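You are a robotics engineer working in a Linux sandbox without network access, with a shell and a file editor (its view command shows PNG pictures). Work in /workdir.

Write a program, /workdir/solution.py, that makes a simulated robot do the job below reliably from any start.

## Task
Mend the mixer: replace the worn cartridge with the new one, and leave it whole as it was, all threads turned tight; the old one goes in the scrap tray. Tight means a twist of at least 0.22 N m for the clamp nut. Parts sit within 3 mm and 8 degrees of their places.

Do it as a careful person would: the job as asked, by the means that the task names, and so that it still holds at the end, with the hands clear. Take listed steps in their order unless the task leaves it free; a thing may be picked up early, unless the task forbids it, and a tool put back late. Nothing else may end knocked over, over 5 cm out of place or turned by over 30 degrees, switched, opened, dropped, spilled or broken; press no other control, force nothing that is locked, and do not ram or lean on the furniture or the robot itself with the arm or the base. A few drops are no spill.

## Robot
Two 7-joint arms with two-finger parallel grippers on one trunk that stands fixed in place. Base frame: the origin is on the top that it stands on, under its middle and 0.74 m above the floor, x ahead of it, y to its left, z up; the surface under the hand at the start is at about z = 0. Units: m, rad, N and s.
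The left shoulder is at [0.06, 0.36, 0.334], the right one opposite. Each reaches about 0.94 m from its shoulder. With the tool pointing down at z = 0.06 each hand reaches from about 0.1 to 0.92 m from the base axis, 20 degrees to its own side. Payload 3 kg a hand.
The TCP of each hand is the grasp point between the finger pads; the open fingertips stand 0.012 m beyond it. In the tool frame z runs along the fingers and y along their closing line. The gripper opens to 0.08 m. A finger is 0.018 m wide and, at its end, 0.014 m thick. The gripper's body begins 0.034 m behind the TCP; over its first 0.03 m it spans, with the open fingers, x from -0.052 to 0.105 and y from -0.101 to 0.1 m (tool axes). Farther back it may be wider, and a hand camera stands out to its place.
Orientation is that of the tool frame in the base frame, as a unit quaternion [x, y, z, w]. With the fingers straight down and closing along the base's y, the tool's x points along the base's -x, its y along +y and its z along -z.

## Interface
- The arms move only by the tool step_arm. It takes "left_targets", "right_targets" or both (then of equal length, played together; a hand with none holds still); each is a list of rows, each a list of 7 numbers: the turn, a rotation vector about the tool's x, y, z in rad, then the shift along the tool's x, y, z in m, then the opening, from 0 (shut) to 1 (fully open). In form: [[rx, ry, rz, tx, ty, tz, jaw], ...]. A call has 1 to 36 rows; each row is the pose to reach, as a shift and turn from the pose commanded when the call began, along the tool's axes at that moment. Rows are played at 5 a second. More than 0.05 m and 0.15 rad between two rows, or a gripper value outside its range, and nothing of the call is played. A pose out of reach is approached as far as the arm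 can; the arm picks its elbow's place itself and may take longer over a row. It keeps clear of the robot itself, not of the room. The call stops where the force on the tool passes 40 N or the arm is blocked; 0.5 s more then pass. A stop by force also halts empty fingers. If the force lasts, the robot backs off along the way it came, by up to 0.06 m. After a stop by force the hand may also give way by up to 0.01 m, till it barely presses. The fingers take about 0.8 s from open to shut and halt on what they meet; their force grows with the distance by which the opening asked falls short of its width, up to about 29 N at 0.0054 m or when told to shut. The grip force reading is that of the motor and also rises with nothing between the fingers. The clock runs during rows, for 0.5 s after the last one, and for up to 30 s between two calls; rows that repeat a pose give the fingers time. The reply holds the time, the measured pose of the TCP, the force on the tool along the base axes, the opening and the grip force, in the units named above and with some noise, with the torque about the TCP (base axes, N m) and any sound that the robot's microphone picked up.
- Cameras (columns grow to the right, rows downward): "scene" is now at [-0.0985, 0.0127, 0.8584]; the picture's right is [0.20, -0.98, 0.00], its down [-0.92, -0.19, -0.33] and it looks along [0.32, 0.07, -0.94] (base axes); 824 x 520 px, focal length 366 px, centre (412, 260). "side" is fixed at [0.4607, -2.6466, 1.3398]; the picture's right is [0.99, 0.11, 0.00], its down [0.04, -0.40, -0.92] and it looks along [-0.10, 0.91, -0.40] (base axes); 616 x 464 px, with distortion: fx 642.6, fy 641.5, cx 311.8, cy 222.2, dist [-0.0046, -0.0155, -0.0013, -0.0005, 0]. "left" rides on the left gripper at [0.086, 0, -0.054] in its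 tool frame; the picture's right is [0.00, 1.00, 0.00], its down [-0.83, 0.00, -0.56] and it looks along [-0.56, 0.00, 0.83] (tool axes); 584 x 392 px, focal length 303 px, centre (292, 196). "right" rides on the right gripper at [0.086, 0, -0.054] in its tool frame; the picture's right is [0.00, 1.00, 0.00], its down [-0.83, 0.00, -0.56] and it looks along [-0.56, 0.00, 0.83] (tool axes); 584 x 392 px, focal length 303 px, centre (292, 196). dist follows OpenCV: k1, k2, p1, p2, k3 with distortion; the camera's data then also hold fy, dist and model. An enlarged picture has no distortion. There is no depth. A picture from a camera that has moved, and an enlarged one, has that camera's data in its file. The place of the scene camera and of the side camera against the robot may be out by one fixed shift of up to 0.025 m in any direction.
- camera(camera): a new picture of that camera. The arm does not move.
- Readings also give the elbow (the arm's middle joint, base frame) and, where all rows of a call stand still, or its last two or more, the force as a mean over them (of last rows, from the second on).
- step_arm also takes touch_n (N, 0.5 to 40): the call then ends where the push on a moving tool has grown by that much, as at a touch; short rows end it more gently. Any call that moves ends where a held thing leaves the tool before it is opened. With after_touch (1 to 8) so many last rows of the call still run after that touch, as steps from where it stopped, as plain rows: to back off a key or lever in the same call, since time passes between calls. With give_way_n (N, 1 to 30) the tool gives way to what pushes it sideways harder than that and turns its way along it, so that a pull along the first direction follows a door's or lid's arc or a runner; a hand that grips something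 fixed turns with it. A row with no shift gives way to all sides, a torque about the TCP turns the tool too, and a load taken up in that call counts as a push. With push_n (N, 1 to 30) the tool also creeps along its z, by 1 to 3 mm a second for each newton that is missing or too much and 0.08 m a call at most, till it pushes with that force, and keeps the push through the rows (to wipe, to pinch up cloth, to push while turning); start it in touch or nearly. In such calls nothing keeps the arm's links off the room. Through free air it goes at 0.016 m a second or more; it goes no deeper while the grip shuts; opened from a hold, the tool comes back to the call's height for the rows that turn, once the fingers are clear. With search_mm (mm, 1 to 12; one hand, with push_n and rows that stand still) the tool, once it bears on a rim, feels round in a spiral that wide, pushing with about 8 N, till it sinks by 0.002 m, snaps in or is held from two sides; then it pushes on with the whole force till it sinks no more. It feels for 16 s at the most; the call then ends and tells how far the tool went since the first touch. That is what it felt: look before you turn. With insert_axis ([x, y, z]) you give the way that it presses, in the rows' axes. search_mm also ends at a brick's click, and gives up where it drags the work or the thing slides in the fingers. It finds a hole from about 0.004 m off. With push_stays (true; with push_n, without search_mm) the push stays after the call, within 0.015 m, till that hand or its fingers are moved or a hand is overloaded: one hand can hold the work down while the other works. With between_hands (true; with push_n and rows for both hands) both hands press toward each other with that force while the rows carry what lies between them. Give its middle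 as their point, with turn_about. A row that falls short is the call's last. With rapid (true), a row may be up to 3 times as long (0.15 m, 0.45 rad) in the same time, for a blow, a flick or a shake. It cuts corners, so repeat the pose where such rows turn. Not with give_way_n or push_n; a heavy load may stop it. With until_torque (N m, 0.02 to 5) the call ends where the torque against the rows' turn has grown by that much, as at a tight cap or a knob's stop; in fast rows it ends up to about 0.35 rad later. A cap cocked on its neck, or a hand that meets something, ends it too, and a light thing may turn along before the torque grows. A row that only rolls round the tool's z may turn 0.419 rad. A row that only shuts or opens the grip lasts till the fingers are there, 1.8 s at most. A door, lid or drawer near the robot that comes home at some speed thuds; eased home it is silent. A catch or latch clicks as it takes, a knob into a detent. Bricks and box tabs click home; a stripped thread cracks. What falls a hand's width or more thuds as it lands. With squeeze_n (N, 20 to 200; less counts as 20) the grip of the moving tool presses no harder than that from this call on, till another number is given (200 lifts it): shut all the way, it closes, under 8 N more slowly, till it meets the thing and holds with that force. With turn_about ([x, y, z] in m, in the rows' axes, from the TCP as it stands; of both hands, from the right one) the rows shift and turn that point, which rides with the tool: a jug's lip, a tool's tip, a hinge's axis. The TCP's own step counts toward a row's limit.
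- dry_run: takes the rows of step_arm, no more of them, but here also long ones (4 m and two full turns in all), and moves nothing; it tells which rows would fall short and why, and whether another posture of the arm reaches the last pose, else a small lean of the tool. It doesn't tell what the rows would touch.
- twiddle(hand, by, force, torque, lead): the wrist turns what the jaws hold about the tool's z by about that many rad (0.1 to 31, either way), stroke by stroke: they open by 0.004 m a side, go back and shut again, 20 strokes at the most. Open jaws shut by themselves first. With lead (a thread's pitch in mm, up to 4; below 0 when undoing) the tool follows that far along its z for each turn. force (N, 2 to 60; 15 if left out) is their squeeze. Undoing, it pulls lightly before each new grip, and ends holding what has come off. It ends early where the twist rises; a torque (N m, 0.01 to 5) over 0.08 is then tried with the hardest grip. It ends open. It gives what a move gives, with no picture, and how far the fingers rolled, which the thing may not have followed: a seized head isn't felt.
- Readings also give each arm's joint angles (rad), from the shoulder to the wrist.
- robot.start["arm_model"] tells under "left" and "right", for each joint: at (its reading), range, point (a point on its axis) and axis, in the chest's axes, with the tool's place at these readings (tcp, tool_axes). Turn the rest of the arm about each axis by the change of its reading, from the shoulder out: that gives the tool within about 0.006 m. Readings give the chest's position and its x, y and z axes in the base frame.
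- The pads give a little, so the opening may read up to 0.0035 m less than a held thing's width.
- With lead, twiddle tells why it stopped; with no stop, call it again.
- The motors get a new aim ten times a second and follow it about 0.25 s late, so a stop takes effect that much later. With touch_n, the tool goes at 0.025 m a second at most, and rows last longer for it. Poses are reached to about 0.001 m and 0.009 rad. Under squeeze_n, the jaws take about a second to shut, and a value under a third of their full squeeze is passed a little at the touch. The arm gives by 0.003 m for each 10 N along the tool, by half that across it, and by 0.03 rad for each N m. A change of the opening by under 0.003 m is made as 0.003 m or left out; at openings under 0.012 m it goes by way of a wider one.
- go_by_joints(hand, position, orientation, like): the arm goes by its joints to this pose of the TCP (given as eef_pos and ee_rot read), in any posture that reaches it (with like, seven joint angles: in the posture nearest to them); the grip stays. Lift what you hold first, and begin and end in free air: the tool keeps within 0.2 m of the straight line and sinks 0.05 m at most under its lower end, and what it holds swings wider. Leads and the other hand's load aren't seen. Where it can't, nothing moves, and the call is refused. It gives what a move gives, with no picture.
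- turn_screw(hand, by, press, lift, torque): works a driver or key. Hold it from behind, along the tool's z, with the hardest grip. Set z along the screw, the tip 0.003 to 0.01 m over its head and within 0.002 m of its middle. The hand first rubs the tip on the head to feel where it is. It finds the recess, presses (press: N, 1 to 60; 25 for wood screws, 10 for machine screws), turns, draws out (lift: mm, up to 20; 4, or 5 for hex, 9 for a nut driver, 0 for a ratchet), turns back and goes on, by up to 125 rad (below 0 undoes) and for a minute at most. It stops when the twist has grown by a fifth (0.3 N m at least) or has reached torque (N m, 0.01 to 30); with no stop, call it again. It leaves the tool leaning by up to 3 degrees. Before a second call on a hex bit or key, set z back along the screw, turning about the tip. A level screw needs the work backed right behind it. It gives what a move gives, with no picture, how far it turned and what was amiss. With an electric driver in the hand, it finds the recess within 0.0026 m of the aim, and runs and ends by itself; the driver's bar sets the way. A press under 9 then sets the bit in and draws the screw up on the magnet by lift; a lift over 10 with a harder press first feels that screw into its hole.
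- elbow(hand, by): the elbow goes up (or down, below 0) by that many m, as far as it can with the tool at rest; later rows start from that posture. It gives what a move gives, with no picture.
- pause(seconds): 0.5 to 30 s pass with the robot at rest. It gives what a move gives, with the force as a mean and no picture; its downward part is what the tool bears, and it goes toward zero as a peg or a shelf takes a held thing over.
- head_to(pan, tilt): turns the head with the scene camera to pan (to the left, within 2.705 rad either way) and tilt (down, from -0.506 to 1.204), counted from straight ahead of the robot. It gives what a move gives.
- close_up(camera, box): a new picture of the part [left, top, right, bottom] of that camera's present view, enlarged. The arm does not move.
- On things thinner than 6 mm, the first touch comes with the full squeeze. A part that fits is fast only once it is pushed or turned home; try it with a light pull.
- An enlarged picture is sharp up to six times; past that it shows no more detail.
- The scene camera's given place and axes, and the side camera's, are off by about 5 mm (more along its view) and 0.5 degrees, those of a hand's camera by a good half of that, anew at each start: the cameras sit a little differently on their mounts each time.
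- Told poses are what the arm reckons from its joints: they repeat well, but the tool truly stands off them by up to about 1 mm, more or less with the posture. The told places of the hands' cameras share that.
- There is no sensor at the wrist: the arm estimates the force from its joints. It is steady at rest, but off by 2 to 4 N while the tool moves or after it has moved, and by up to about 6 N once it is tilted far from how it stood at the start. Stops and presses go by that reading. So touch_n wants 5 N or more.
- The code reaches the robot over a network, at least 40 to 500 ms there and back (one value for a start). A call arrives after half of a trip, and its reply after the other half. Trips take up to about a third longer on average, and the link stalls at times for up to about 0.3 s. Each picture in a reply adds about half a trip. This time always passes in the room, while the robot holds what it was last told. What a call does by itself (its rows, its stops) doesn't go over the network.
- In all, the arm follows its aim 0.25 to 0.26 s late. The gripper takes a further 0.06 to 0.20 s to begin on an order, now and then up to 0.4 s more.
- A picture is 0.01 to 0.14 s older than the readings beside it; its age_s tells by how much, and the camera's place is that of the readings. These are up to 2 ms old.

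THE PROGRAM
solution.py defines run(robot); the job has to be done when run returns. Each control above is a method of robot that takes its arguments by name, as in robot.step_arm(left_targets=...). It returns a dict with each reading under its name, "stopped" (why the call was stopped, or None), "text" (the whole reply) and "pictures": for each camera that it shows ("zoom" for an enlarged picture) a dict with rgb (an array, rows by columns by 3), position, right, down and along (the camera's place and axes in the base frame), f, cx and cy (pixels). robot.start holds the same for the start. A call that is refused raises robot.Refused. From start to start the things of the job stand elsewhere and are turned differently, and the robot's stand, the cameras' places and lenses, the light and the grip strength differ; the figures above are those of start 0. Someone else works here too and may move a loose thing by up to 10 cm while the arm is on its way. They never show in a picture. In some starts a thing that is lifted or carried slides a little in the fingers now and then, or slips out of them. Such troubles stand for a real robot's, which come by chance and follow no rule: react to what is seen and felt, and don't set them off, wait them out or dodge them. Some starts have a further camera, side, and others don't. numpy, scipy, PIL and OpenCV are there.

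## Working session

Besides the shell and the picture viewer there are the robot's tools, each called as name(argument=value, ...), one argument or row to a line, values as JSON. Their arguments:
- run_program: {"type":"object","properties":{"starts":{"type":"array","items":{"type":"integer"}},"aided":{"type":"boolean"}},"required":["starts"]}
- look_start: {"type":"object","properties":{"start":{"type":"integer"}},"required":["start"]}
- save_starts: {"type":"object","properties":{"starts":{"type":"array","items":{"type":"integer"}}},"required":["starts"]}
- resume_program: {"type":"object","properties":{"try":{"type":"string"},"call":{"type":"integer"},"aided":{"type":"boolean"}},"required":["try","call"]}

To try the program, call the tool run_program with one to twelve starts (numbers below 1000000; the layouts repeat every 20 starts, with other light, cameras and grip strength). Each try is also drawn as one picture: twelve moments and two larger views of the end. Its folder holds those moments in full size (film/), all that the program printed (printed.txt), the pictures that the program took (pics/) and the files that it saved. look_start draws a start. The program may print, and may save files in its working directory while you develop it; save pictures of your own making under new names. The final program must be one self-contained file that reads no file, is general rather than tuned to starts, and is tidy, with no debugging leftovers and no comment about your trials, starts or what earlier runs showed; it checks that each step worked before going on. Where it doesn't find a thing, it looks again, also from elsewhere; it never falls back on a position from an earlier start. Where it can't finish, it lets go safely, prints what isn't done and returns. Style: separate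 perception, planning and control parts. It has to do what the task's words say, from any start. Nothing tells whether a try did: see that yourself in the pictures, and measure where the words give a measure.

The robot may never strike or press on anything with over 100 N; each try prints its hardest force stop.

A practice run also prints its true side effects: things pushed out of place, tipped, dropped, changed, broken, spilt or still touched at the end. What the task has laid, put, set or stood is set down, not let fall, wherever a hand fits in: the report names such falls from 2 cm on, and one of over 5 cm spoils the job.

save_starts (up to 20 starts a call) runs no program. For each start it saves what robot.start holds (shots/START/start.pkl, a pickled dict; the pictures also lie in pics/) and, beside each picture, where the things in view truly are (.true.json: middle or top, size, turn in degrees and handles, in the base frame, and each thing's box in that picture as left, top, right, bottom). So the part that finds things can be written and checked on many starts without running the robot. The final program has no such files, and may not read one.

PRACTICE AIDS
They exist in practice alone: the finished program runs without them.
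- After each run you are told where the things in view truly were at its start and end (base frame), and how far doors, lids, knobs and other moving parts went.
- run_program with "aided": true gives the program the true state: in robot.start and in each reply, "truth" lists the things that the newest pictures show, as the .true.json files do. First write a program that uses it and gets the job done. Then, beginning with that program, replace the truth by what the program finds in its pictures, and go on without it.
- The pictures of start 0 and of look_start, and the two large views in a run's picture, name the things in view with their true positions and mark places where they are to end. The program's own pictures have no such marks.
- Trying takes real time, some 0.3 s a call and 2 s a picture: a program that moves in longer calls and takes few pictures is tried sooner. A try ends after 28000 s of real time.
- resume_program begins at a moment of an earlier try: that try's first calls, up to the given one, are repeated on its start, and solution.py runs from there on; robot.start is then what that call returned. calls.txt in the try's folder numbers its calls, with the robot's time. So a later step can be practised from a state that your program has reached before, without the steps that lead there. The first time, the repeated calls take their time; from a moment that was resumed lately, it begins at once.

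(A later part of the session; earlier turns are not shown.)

View /tmp/a.png

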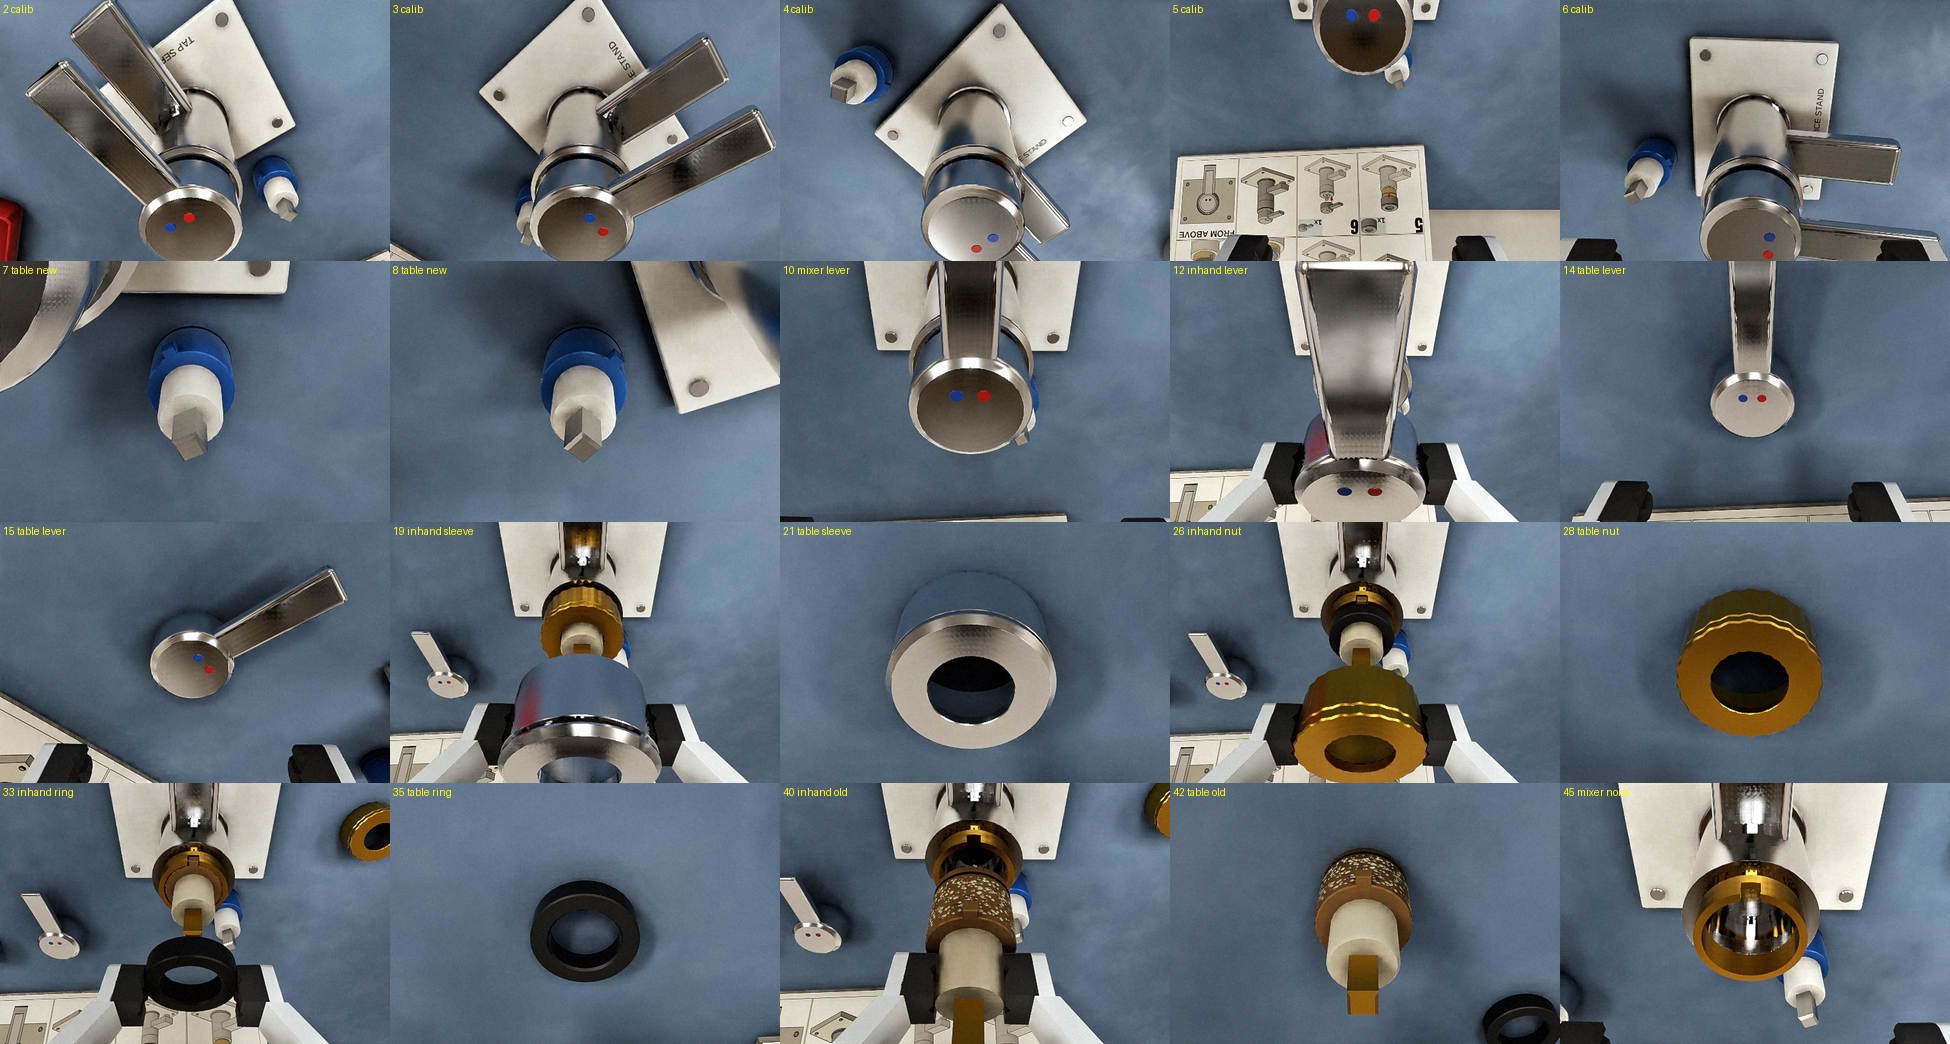

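```bash
cd /workdir && cat build.sh && wc -l src/*.py dev/*.py && cat src/a_head.py
```

```text
#!/bin/bash
cd /workdir
python3 - "$@" <<'P'
import sys,glob
fs=sorted(glob.glob('src/*.py'))+sys.argv[1:]
open('solution.py','w').write('\n\n\n'.join(open(f).read().strip('\n') for f in fs)+'\n')
P
python3 -c "import ast;ast.parse(open('solution.py').read())" && wc -l solution.py
   92 src/a_head.py
  192 src/c_plan.py
  136 src/d_control.py
  143 dev/aided1.py
  128 dev/collect.py
    5 dev/data.py
   20 dev/e1.py
   37 dev/lib0.py
   56 dev/lib1.py
   14 dev/mont.py
   24 dev/probe.py
  847 total
"""Replace the worn cartridge of a basin mixer with the new one.

The mixer is taken apart from the top (lever, cover sleeve, clamp nut, pressure
ring), the worn cartridge goes into the scrap tray, and the mixer is built up
again round the new cartridge in the order of its leaflet.

Lengths are in metres and angles in radians, in the robot's base frame.
"""
from dataclasses import dataclass, field

import cv2
import numpy as np
from scipy import ndimage
from scipy.optimize import least_squares
from scipy.spatial.transform import Rotation


class Trouble(Exception):
    """A step did not work."""


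class Slipped(Trouble):
    """The part has left the fingers."""


@dataclass(frozen=True)
class Kind:
    """The shape of a part. Heights count from its foot."""
    radius: float
    height: float
    seat: float          # height of its foot in the whole mixer
    grip_height: float   # where the TCP holds it
    grip_width: float
    keyed: bool = False  # has a handle or tab that must point along the spout


KINDS = {
    "lever": Kind(0.024, 0.032, 0.123, 0.017, 0.048, keyed=True),
    "sleeve": Kind(0.027, 0.032, 0.088, 0.018, 0.054),
    "nut": Kind(0.024, 0.022, 0.092, 0.014, 0.048),
    "ring": Kind(0.0185, 0.010, 0.100, 0.0145, 0.037),
    "old": Kind(0.0175, 0.072, 0.068, 0.049, 0.024),
    "new": Kind(0.0175, 0.072, 0.068, 0.049, 0.024, keyed=True),
}
TITLES = {"lever": "lever", "sleeve": "cover sleeve", "nut": "clamp nut",
          "ring": "pressure ring", "old": "worn cartridge", "new": "new cartridge"}
LEVER_REACH = 0.083
PLATE_SIZE = np.array([0.11, 0.12, 0.010])   # along the spout, across it, thick
TRAY_SIZE = np.array([0.11, 0.10, 0.028])
TRAY_FLOOR = 0.004
LEAFLET_SIZE = np.array([0.193, 0.42, 0.265])  # deep, wide, high
SHOULDERS = {"left": np.array([0.06, 0.36]), "right": np.array([0.06, -0.36])}
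FULL_OPENING = 0.08


@dataclass
class Place:
    """Where a thing stands: its axis or middle, and where its handle, tab or front points."""
    xy: np.ndarray
    heading: float = 0.0


@dataclass
class World:
    """What is known about the bench."""
    mixer: Place = None
    tray: Place = None
    leaflet: Place = None                        # middle of its foot edge, heading into it
    loose: dict = field(default_factory=dict)    # parts that stand on the bench
    fitted: list = field(default_factory=list)   # parts on the mixer, lowest first
    bench: object = None                         # map of the free bench top


def wrap(angle):
    return (angle + np.pi) % (2 * np.pi) - np.pi


def unit(angle):
    return np.array([np.cos(angle), np.sin(angle)])


def bearing(vector):
    return float(np.arctan2(vector[1], vector[0]))


def about_z(angle):
    return Rotation.from_euler("z", angle).as_matrix()


def tool_axes(yaw, pitch=0.0):
    """Axes of a tool that points down; at yaw 0 its camera looks ahead from the robot's side."""
    return about_z(yaw) @ np.diag([-1.0, 1.0, -1.0]) @ Rotation.from_euler("y", pitch).as_matrix()
```

```bash
cd /workdir && cat src/c_plan.py src/d_control.py
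```

```text
# =============================================================================
# Planning: reach, clearance, wrist angles, routes and places to lay parts
# =============================================================================

NEAR_REACH, FAR_REACH = 0.305, 0.76
WRIST_RANGE = (-2.0, 1.85)   # last joint, as far as the elbow stays up
TRAVEL_HEIGHT = 0.215
ENOUGH_ROOM = 0.02


def reach_of(side, xy):
    return float(np.linalg.norm(np.asarray(xy)[:2] - SHOULDERS[side]))


def reaches(side, xy):
    return NEAR_REACH <= reach_of(side, xy) <= FAR_REACH


def wrist_angle(side, xy, yaw):
    """The last joint's angle for this yaw, with the elbow up."""
    turn = yaw - bearing(np.asarray(xy)[:2] - SHOULDERS[side])
    return turn if side == "left" else -turn


def wrist_yaws(side, xy, yaw):
    """Those of yaw and its full turns that the wrist can take there."""
    turns = [wrap(yaw) + 2 * np.pi * k for k in (-1, 0, 1)]
    return [y for y in turns if WRIST_RANGE[0] <= wrist_angle(side, xy, y) <= WRIST_RANGE[1]]


def box_points(low, high, spacing=0.012):
    axes = [np.linspace(a, b, int(np.ceil((b - a) / spacing)) + 1) for a, b in zip(low, high)]
    return np.stack(np.meshgrid(*axes), -1).reshape(-1, 3)


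def hand_points(opening):
    """Points that fill the gripper and its camera, in the tool frame."""
    gap = opening / 2
    finger = np.vstack([box_points((-0.01, gap, -0.01), (0.01, gap + 0.015, 0.012)),
                        box_points((-0.011, gap + 0.005, -0.034), (0.011, gap + 0.028, -0.012))])
    return np.vstack([
        finger, finger * [1, -1, 1],
        box_points((-0.022, -0.103, -0.034), (0.022, 0.103, -0.034)),
        box_points((-0.032, -0.104, -0.12), (0.032, 0.104, -0.06), 0.02),
        box_points((0.03, -0.015, -0.07), (0.106, 0.015, -0.034), 0.015),
        box_points((-0.055, -0.03, -0.11), (-0.03, 0.03, -0.045), 0.02),
        box_points((-0.05, -0.09, -0.2), (0.05, 0.09, -0.14), 0.03)])


def in_frame(points, place):
    return (points - [*place.xy, 0.0]) @ about_z(place.heading)


def box_distance(points, low, high):
    beyond = np.maximum(np.asarray(low) - points, points - np.asarray(high))
    return np.linalg.norm(np.maximum(beyond, 0), axis=-1) + np.minimum(beyond.max(-1), 0)


def post_distance(points, xy, radius, top):
    beyond = np.stack([np.linalg.norm(points[..., :2] - xy, axis=-1) - radius,
                       points[..., 2] - top], -1)
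    return np.linalg.norm(np.maximum(beyond, 0), axis=-1) + np.minimum(beyond.max(-1), 0)


def lever_distance(points, place, foot):
    return box_distance(in_frame(points, place), (0, -0.012, foot),
                        (LEVER_REACH, 0.012, foot + KINDS["lever"].height))


def room(world, points, ignore=()):
    """The least distance from a cloud of points (or from each of several) to anything."""
    gaps = [post_distance(points, np.zeros(2), 0.05, 1.0)]
    for xy in SHOULDERS.values():
        gaps.append(post_distance(points, xy, 0.095, 0.45))
        gaps.append(np.maximum(post_distance(points, xy, 0.13, 0.45), 0.22 - points[..., 2]))
    local = in_frame(points, world.mixer)
    gaps.append(box_distance(local, -PLATE_SIZE * [0.5, 0.5, 0], PLATE_SIZE * [0.5, 0.5, 1]))
    if "mixer" not in ignore:
        top = max([0.1] + [KINDS[n].seat + KINDS[n].height for n in world.fitted])
        gaps.append(post_distance(points, world.mixer.xy, 0.027, top))
        gaps.append(box_distance(local, (0, -0.018, 0.03), (0.1, 0.018, 0.08)))
        if "lever" in world.fitted:
            gaps.append(lever_distance(points, world.mixer, KINDS["lever"].seat))
    if world.tray is not None and "tray" not in ignore:
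        gaps.append(box_distance(in_frame(points, world.tray),
                                 -TRAY_SIZE * [0.5, 0.5, 0], TRAY_SIZE * [0.5, 0.5, 1]))
    if world.leaflet is not None:
        deep, wide, high = LEAFLET_SIZE
        local = in_frame(points, world.leaflet)
        over_slope = (local[..., 2] * deep - local[..., 0] * high) / np.hypot(deep, high)
        gaps.append(np.maximum(over_slope,
                               box_distance(local, (0, -wide / 2, 0), (deep, wide / 2, high))))
    for name, place in world.loose.items():
        if name not in ignore:
            gaps.append(post_distance(points, place.xy, KINDS[name].radius, KINDS[name].height))
            if name == "lever":
                gaps.append(lever_distance(points, place, 0.0))
    return np.min([gap.min(-1) for gap in gaps], 0)


def hand_room(world, position, yaw, opening, ignore=(), pitch=0.0):
    return room(world, position + hand_points(opening) @ tool_axes(yaw, pitch).T, ignore)


def approach_opening(name):
    return min(FULL_OPENING, KINDS[name].grip_width + 0.03)


def ranked_yaws(world, side, position, opening, ignore=(), liked=0.0, allowed=None):
    """Yaws for a hand that comes down to this position: the roomiest first, then the nearest to
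    the liked one. Gives (yaw, room) pairs."""
    if allowed is None:
        allowed = liked + np.radians(np.arange(0, 360, 10))
    options = []
    for wish in allowed:
        for yaw in wrist_yaws(side, position, wish):
            gap = min(hand_room(world, position + [0, 0, rise], yaw, opening, ignore)
                      for rise in (0.0, 0.03, 0.06))
            strain = abs(wrist_angle(side, position, yaw) - np.mean(WRIST_RANGE))
            cost = -min(gap, ENOUGH_ROOM) + 0.002 * abs(wrap(yaw - liked)) + 0.0002 * strain
            options.append((cost, yaw, gap))
    return [(yaw, gap) for _, yaw, gap in sorted(options)]


def route(world, side, start, start_yaw, goal, goal_yaw, opening, load=None):
    """Waypoints (position, yaw) to the goal: straight as seen from above, but for a bend round the
    arm's own shoulder, and as high as the things on the way ask. load: points of a held part."""
    shoulder = SHOULDERS[side]
    count = 2 + int(max(np.linalg.norm(goal[:2] - start[:2]) / 0.015,
                        abs(goal_yaw - start_yaw) / 0.13))
    shares = np.linspace(0, 1, count)
    track = start[:2] + shares[:, None] * (goal[:2] - start[:2]) - shoulder
    radii = np.linalg.norm(track, axis=1)
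    least = min(NEAR_REACH + 0.02, radii[0], radii[-1])
    track = shoulder + track * (np.maximum(radii, least) / radii)[:, None]
    yaws = start_yaw + shares * (goal_yaw - start_yaw)
    heights = np.unique([start[2], goal[2], *np.arange(min(start[2], goal[2]), 0.42, 0.02)])
    shape = hand_points(opening) if load is None else np.vstack([hand_points(opening), load])
    lifts = heights[:, None, None] * [0, 0, 1]
    gaps = np.array([room(world, [*xy, 0] + shape @ tool_axes(yaw).T + lifts)
                     for xy, yaw in zip(track, yaws)])
    toll = 0.02 * heights + 20 * np.maximum(0.03 - gaps, 0) + 1000 * np.maximum(0.008 - gaps, 0)
    summed = np.cumsum(toll, 1)
    low, high = np.minimum.outer(*[np.arange(len(heights))] * 2), \
        np.maximum.outer(*[np.arange(len(heights))] * 2)
    climb = np.abs(heights[:, None] - heights)
    cost = np.where(heights == start[2], 0.0, np.inf)
    came_from = []
    for station in range(count):
        passed = summed[station][high] - summed[station][low] + toll[station][low]
        totals = cost[:, None] + passed + climb
        came_from.append(totals.argmin(0))
        cost = totals.min(0)
    level, way = int(np.flatnonzero(heights == goal[2])[0]), []
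    for station in reversed(range(count)):
        way.append((np.array([*track[station], heights[level]]), yaws[station]))
        level = came_from[station][level]
        way.append((np.array([*track[station], heights[level]]), yaws[station]))
    return way[::-1]


def load_points(name, heading=0.0):
    """Points of a held part in the tool frame; heading counts from the tool's x."""
    kind = KINDS[name]
    foot, radius = kind.grip_height, kind.radius
    points = box_points((-radius, -radius, foot), (radius, radius, foot))
    if name == "lever":
        handle = box_points((0, -0.012, foot - 0.02), (LEVER_REACH, 0.012, foot - 0.02))
        points = np.vstack([points, handle @ about_z(heading)])
    return points


def free_spot(world, name, sides, near):
    """A clear place on the bench for this part within these hands' reach, close to a point."""
    kind = KINDS[name]
    grid = np.stack(np.meshgrid(np.arange(0.1, 0.6, 0.02), np.arange(-0.5, 0.5, 0.02)), -1)
    spots = sorted(grid.reshape(-1, 2), key=lambda xy: np.linalg.norm(xy - near))
    heading = world.mixer.heading
    for margin in (0.07, 0.05, 0.03):
        for xy in spots:
            if not all(NEAR_REACH + 0.04 < reach_of(s, xy) < FAR_REACH - 0.1 for s in sides):
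                continue
            ends = [xy] + ([xy + (LEVER_REACH - kind.radius) * unit(heading)]
                           if name == "lever" else [])
            if any(world.bench.margin(end) < kind.radius + margin / 2
                   or room(world, np.array([[*end, 0.005], [*end, kind.height]]), (name,))
                   < kind.radius + margin for end in ends):
                continue
            position = np.array([*xy, kind.grip_height])
            if hand_room(world, position, heading - np.pi, FULL_OPENING, (name,)) > ENOUGH_ROOM:
                return Place(xy.copy(), heading)
    raise Trouble(f"there is no free place on the bench for the {TITLES[name]}")
# =============================================================================
# Control: one hand's moves, grips and touches
# =============================================================================

class Hand:
    """One arm. It keeps track of the commanded pose, from which the robot counts each row."""

    def __init__(self, robot, side):
        self.robot, self.side = robot, side
        self.read(robot.start)
        self.adopt_measured_pose()
        self.jaw = min(1.0, self.opening / FULL_OPENING)

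    def read(self, reply):
        self.reply = reply
        self.position = np.array(reply[self.side + "_eef_pos"], float)
        self.axes = Rotation.from_quat(reply[self.side + "_ee_rot"]).as_matrix()
        self.force = np.array(reply[self.side + "_contact_force"], float)
        self.opening = reply[self.side + "_opening"]
        self.joints = reply[self.side + "_joint angles"]

    def adopt_measured_pose(self):
        """Take the measured pose as the commanded one, after a call that chose its own end."""
        wrist = self.joints[6] if self.side == "left" else -self.joints[6]
        rough = bearing(self.position[:2] - SHOULDERS[self.side]) + wrist
        self.yaw = rough + wrap(np.arctan2(-self.axes[0, 1], self.axes[1, 1]) - rough)
        self.pitch = Rotation.from_matrix(tool_axes(self.yaw).T @ self.axes).as_rotvec()[1]
        self.aim, self.aim_axes = self.position.copy(), self.axes.copy()

    def rows(self, poses, jaw):
        return [[float(v) for v in (*Rotation.from_matrix(self.aim_axes.T @ axes).as_rotvec(),
                                    *(self.aim_axes.T @ (position - self.aim)), jaw)]
                for position, axes in poses]

    def play(self, poses, jaw=None, **options):
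        """One call through these (position, axes) poses. Tells whether it ran to its end."""
        self.jaw = self.jaw if jaw is None else jaw
        try:
            reply = self.robot.step_arm(**{self.side + "_targets": self.rows(poses, self.jaw)},
                                        **options)
        except self.robot.Refused as refusal:
            raise Trouble(f"a move was refused: {refusal}") from refusal
        self.read(reply)
        stop = reply["stopped"] or ""
        short = "out of reach" in reply["text"]
        if not stop and not short:
            self.aim, self.aim_axes = poses[-1][0].copy(), poses[-1][1]
            return True
        if "as much as was asked" in stop and not short:
            self.aim[2] = self.position[2]
            return False
        self.adopt_measured_pose()
        if "left the tool" in stop:
            raise Slipped(stop)
        raise Trouble(f"the {self.side} hand did not get through: {stop or reply['text'].split('out of reach')[1].splitlines()[0]}")

    def follow(self, waypoints, jaw=None, stride=0.03):
        """Go through (position, yaw) or (position, yaw, pitch) waypoints."""
        corners = np.array([[*self.aim, self.yaw, self.pitch]]
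                           + [[*position, *angles, 0.0][:5] for position, *angles in waypoints])
        legs = np.diff(corners, axis=0)
        rows_due = np.maximum(np.linalg.norm(legs[:, :3], axis=1) / stride,
                              np.linalg.norm(legs[:, 3:], axis=1) / 0.13)
        marks = np.concatenate([[0.0], np.cumsum(rows_due + 1e-9)])
        samples = np.linspace(0, marks[-1], int(np.ceil(marks[-1])) + 1)[1:]
        steps = np.stack([np.interp(samples, marks, column) for column in corners.T], 1)
        for first in range(0, len(steps), 22):
            part = steps[first:first + 22]
            self.play([(s[:3], tool_axes(*s[3:])) for s in part], jaw)
            self.yaw, self.pitch = part[-1][3:]

    def shift(self, offset, stride=0.03):
        """A straight move by this offset; the tool keeps its axes."""
        count = max(1, int(np.ceil(np.linalg.norm(offset) / stride)))
        start = self.aim.copy()
        poses = [(start + np.asarray(offset) * (i + 1) / count, self.aim_axes)
                 for i in range(count)]
        for first in range(0, count, 36):
            self.play(poses[first:first + 36])

    def descend_onto(self, position, yaw, steps=3, rise=0.003):
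        """Come down to a pose in short steps, each of which takes out the error of the last."""
        target = np.asarray(position, float)
        self.follow([(target + [0, 0, steps * rise], yaw)])
        for left in range(steps, 0, -1):
            error = target + [0, 0, left * rise] - self.position
            turn = Rotation.from_matrix(tool_axes(yaw) @ self.axes.T).as_rotvec()
            self.play([(self.aim + 0.8 * error - [0, 0, rise],
                        Rotation.from_rotvec(0.6 * turn).as_matrix() @ self.aim_axes)])

    def set_opening(self, opening):
        self.play([(self.aim, self.aim_axes)], min(1.0, opening / FULL_OPENING))

    def feel_down(self, depth, force=7.0):
        """Go down slowly by this much at most. Tells whether something stopped the tool."""
        floor = self.aim[2] - depth
        while self.aim[2] - floor > 0.0002:
            way = min(self.aim[2] - floor, 0.06)
            count = int(np.ceil(way / 0.002))
            poses = [(self.aim - [0, 0, way * (i + 1) / count], self.aim_axes)
                     for i in range(count)]
            if not self.play(poses, touch_n=force):
                return True
        return False

    def press(self, force, seconds=1.0, **options):
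        """Push along the tool with this force."""
        rows = self.rows([(self.aim, self.aim_axes)] * int(5 * seconds), self.jaw)
        self.read(self.robot.step_arm(**{self.side + "_targets": rows}, push_n=force, **options))
        self.adopt_measured_pose()
        return self.reply

    def twiddle(self, **options):
        self.read(self.robot.twiddle(hand=self.side, **options))
        self.adopt_measured_pose()
        holding = self.reply[self.side + "_finger_force"] > 5
        self.jaw = 0.0 if holding else min(1.0, self.opening / FULL_OPENING)
        return self.reply["stopped"] or ""

    def straighten(self, yaw):
        """Turn to this yaw on the spot and bring the elbow back over the line of reach."""
        turn = bearing(self.aim[:2] - SHOULDERS[self.side])
        posture = [turn if self.side == "right" else -turn, 0.0, 0.0, 2.5, 0.0, 0.9,
                   wrist_angle(self.side, self.aim, yaw)]
        quaternion = Rotation.from_matrix(tool_axes(yaw)).as_quat()
        self.read(self.robot.go_by_joints(hand=self.side, position=[float(v) for v in self.aim],
                                          orientation=[float(v) for v in quaternion],
                                          like=[float(v) for v in posture]))
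        self.adopt_measured_pose()

    def can_follow(self, waypoints):
        """Ask the robot, without moving, whether the arm gets through these waypoints."""
        picks = np.unique(np.linspace(0, len(waypoints) - 1, 30).round().astype(int))
        poses = [(waypoints[i][0], tool_axes(*waypoints[i][1:])) for i in picks]
        reply = self.robot.dry_run(**{self.side + "_targets": self.rows(poses, self.jaw)})
        return "fall short" not in reply["text"]
```

```bash
cd /workdir && cat dev/aided1.py dev/data.py dev/mont.py && ls runs | tail -30
```

```text
NAMES={'mixer lever':'lever','cover sleeve':'sleeve','clamp nut':'nut','pressure ring':'ring','worn cartridge':'old','new cartridge':'new'}
class Bench:
    def margin(self,xy): return min(0.58-xy[0],0.5-abs(xy[1]))
def absorb(world,reply,known):
    for t in reply.get('truth',[]):
        h=np.radians(t['yaw']-90)
        if t['name']=='scrap tray' and 'top' in t: world.tray=Place(np.array(t['top'][:2]),np.radians(t['yaw']))
        elif t['name']=='mixer leaflet': world.leaflet=Place(np.array(t['centre'][:2])+0.0965*unit(h),h+np.pi)
        elif t['name'] in NAMES:
            n=NAMES[t['name']]; xy=np.array(t['centre'][:2])-unit(h)*{'lever':0.0298,'new':0.0015,'old':0.0015}.get(n,0)
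            known[n]=(xy,h,t['foot_top_z'][0],t['tilt'])
            if n in world.loose:
                if np.linalg.norm(world.loose[n].xy-xy)>0.004: print('  MOVED',n,world.loose[n].xy,xy.round(3),t['tilt'])
                world.loose[n]=Place(xy,h)
def run(robot):
    np.set_printoptions(suppress=True,precision=4)
    try: run1(robot)
    except Trouble as e: print('TROUBLE',e)
def run1(robot):
    world=World(bench=Bench(),fitted=['old','ring','nut','sleeve','lever']); known={}
    absorb(world,robot.start,known)
    world.mixer=Place(known['sleeve'][0],np.pi); world.loose['new']=Place(*known['new'][:2])
    hands={s:Hand(robot,s) for s in SHOULDERS}; R=hands['right']; M=world.mixer.xy
    import builtins; LOG=open('log.txt','w')
    def print(*a): builtins.print(*a,file=LOG,flush=True)
    def log(tag,H,extra=''):
        r=H.reply; print(f"[{tag}] t={r['time_s']} {H.side[0]} p={H.position} F={H.force} o={H.opening} g={r[H.side+'_finger_force']}",[l for l in r['text'].split('\n') if l.startswith(('heard','fingers rolled','sank','went'))],extra)
    def inhand(tag,H,n):
        absorb(world,robot.camera(camera=H.side),known)
        xy,h,z,tilt=known[n]; d=H.axes.T@(np.array([*xy,z])-H.position)
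        print(f'   inhand {n} {tag}',(d*1000).round(1),'yaw',round(np.degrees(wrap(h-H.yaw-np.pi))),'tilt',tilt,'o',H.opening)
    def goto(H,p,yaw,opening=None,load=None,stride=0.03):
        H.follow(route(world,H.side,H.aim,H.yaw,np.array(p,float),yaw,H.opening if opening is None else opening,load),None if opening is None else opening/0.08,stride)
    def rest(H):
        s=1 if H.side=='left' else -1
        if abs(H.aim[1])>0.62: return
        goto(H,[0.27,s*0.65,0.36],s*0.5)
    def put(H,n,xy,floor,yaw):
        k=KINDS[n]
        goto(H,[*xy,floor+k.grip_height+0.04],yaw,load=load_points(n))
        inhand('before put',H,n)
        H.shift([0,0,-0.03]); t=H.feel_down(0.016); log('put '+n,H,f'expected {floor+k.grip_height} {t}')
        H.set_opening(approach_opening(n)); H.shift([0,0,0.065])
        world.loose[n]=Place(xy,yaw+np.pi)
        absorb(world,robot.camera(camera=H.side),known)
    def pick(H,n,allowed=None,liked=0.0):
        k=KINDS[n]
        for i in range(4):
            pl=world.loose[n]; p=np.array([*pl.xy,k.grip_height])
            yaw,gap=ranked_yaws(world,H.side,p,approach_opening(n),(n,),liked(pl) if callable(liked) else liked,allowed(pl) if allowed else None)[0]
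            goto(H,p+[0,0,0.065],yaw,approach_opening(n))
            absorb(world,robot.camera(camera=H.side),known); absorb(world,robot.camera(camera='scene'),known)
            if np.linalg.norm(world.loose[n].xy-pl.xy)<0.01: break
        pl=world.loose[n]
        H.descend_onto([*pl.xy,k.grip_height],yaw); H.set_opening(0); log('pick '+n,H,f'gap {gap:.3f} yaw {yaw:.2f}')
        del world.loose[n]
        H.shift([0,0,0.03],0.01); inhand('after pick',H,n)
        return wrap(pl.heading-yaw)
    def take(H,n):
        k=KINDS[n]; yaw=wrist_yaws(H.side,M,0.0)[0]
        goto(H,[*M,0.2],yaw,approach_opening(n))
        H.descend_onto([*M,k.seat+k.grip_height],yaw)
        if n=='nut':
            for i in range(4):
                why=H.twiddle(by=-30,force=30,lead=-1.5); log('undo',H,why)
                if 'come off' in why: break
        else:
            H.set_opening(0); log('grip '+n,H); H.shift([0,0,0.014],0.002); log('pull',H)
        world.fitted.remove(n)
        top=max([0.1]+[KINDS[m].seat+KINDS[m].height for m in world.fitted])
        H.shift([0,0,top+0.015+k.grip_height-H.position[2]],0.01)
        if n=='nut':
            print(H.joints); H.follow([(H.aim,yaw)]); print(H.joints)
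        inhand('after take',H,n)

    def recover(H,n,e):
        log('SLIP '+n,H,str(e)[:40]); robot.pause(seconds=2)
        known.pop(n,None)
        absorb(world,robot.camera(camera='scene'),known); absorb(world,robot.camera(camera=H.side),known)
        H.set_opening(0.08); H.shift([0,0,max(0.001,0.22-H.position[2])]); rest(H)
        absorb(world,robot.camera(camera='scene'),known)
        print('  LANDED',n,known.get(n))
        if n not in known or known[n][3]>10: raise Trouble('not upright')
        if known[n][2]>0.05:
            if n not in world.fitted: world.fitted.append(n)
        else: world.loose[n]=Place(*known[n][:2])
    for H in hands.values(): rest(H)
    for n in ('lever','sleeve','nut','ring'):
        while n in world.fitted:
            spot=free_spot(world,n,['right'],M+[0.05,-0.1])
            try:
                take(R,n); put(R,n,spot.xy,0,0.0)
                if n=='nut': R.shift([0,0,0.13]); R.straighten(0.0); log('straight',R,R.joints)
            except Slipped as e: recover(R,n,e)
    absorb(world,robot.camera(camera='scene'),known)
    L=hands['left']
    def to_tray(H):
        p=np.array([*world.tray.xy,0.053]); yaw,gap=ranked_yaws(world,H.side,p,0.054,('tray',))[0]; print('tray gap',gap)
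        put(H,'old',world.tray.xy,0.004,yaw)
    while 'old' in world.fitted or np.linalg.norm(world.loose['old'].xy-world.tray.xy)>0.035:
        src=M if 'old' in world.fitted else world.loose['old'].xy
        both=[H for H in (R,L) if reaches(H.side,src) and reaches(H.side,world.tray.xy)]
        H=both[0] if both else (R if reaches('right',src) else L)
        rest(L if H is R else R)
        try:
            (take if 'old' in world.fitted else pick)(H,'old')
            if both: to_tray(H)
            else: put(H,'old',free_spot(world,'old',['right','left'],world.tray.xy).xy,0,0.0)
        except Slipped as e: recover(H,'old',e)
    rest(L)
    absorb(world,robot.camera(camera='scene'),known)
    def fit(n):
        k=KINDS[n]
        if n=='new': rel=pick(R,n,liked=lambda pl:pl.heading-np.pi,allowed=lambda pl:[pl.heading-np.pi+a for a in np.radians(np.arange(0,360,10)) if wrist_yaws('right',M,a)])
        elif n=='lever': rel=pick(R,n,liked=lambda pl:pl.heading-np.pi,allowed=lambda pl:[pl.heading-np.pi,pl.heading])
        else: pick(R,n); rel=np.pi
        yaw=wrist_yaws('right',M,np.pi-rel)[0]
        top=max([0.1]+[KINDS[m].seat+KINDS[m].height for m in world.fitted])
        goto(R,[*M,top+0.015+k.grip_height],yaw,load=load_points(n))
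        inhand('before fit',R,n)
        entry={'new':0.1,'ring':0.123,'nut':0.111,'sleeve':0.116,'lever':0.140}[n]
        R.descend_onto([*M,entry+0.002+k.grip_height],yaw); log('entry '+n,R)
        t=R.feel_down(entry+0.002-k.seat+0.004); log('in '+n,R,f'foot {R.position[2]-k.grip_height:.4f} seat {k.seat} {t}')
        if n in('sleeve','lever'):
            for f in (15,22,30):
                R.press(f); log(f'press {f}',R,f'foot {R.position[2]-k.grip_height:.4f}')
                if 'heard' in R.reply['text']: break
        if n=='nut':
            for i in range(4):
                why=R.twiddle(by=30,force=30,lead=1.5,torque=0.4); log('tighten',R,why)
                if why: break
        R.set_opening(approach_opening(n)); world.fitted.append(n)
        R.shift([0,0,0.2-R.position[2]])
        if n=='nut': print(R.joints); R.shift([0,0,0.03]); R.straighten(0.0); log('straight',R,R.joints)
        absorb(world,robot.camera(camera='right'),known); print('   now',n,known[n])
    for n in ('new','ring','nut','sleeve','lever'):
        while n not in world.fitted:
            H=R if reaches('right',world.loose[n].xy) else L
            try:
                if H is R: fit(n)
                else: rest(R); pick(L,n); spot=free_spot(world,n,['right','left'],M); put(L,n,spot.xy,0,0.0); rest(L)
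            except Slipped as e: recover(H,n,e)
    rest(R)
import pickle,cv2,numpy as np
def load(run):
    D=pickle.load(open(f'/workdir/runs/{run}/data.pkl','rb'))
    for d in D: d['pic']['rgb']=cv2.imdecode(d['pic']['rgb'],cv2.IMREAD_COLOR)
    return D
import sys,glob
from PIL import Image, ImageDraw
def mont(files,out,cols=2,w=640,labels=None):
    ims=[Image.open(f).convert('RGB') if isinstance(f,str) else Image.fromarray(f) for f in files]
    ims=[i.resize((w,int(i.height*w/i.width)),Image.LANCZOS) for i in ims]
    h=max(i.height for i in ims); rows=(len(ims)+cols-1)//cols
    M=Image.new('RGB',(w*cols,h*rows))
    for k,i in enumerate(ims):
        t=labels[k] if labels else (files[k].split('/')[-1] if isinstance(files[k],str) else str(k))
        ImageDraw.Draw(i).text((3,3),t,fill=(255,255,0))
        M.paste(i,(k%cols*w,k//cols*h))
    M.save(out)
if __name__=='__main__':
    mont(sys.argv[4:],sys.argv[1],int(sys.argv[2]),int(sys.argv[3]))
002_start0
003_start0
004_start0
005_start0
006_start0
007_start0
008_start0
009_start0
010_start0
011_start0
012_start0
013_start0
014_start0
015_start0
015_start1
015_start2
015_start3
016_start3
016_start4
016_start5
```

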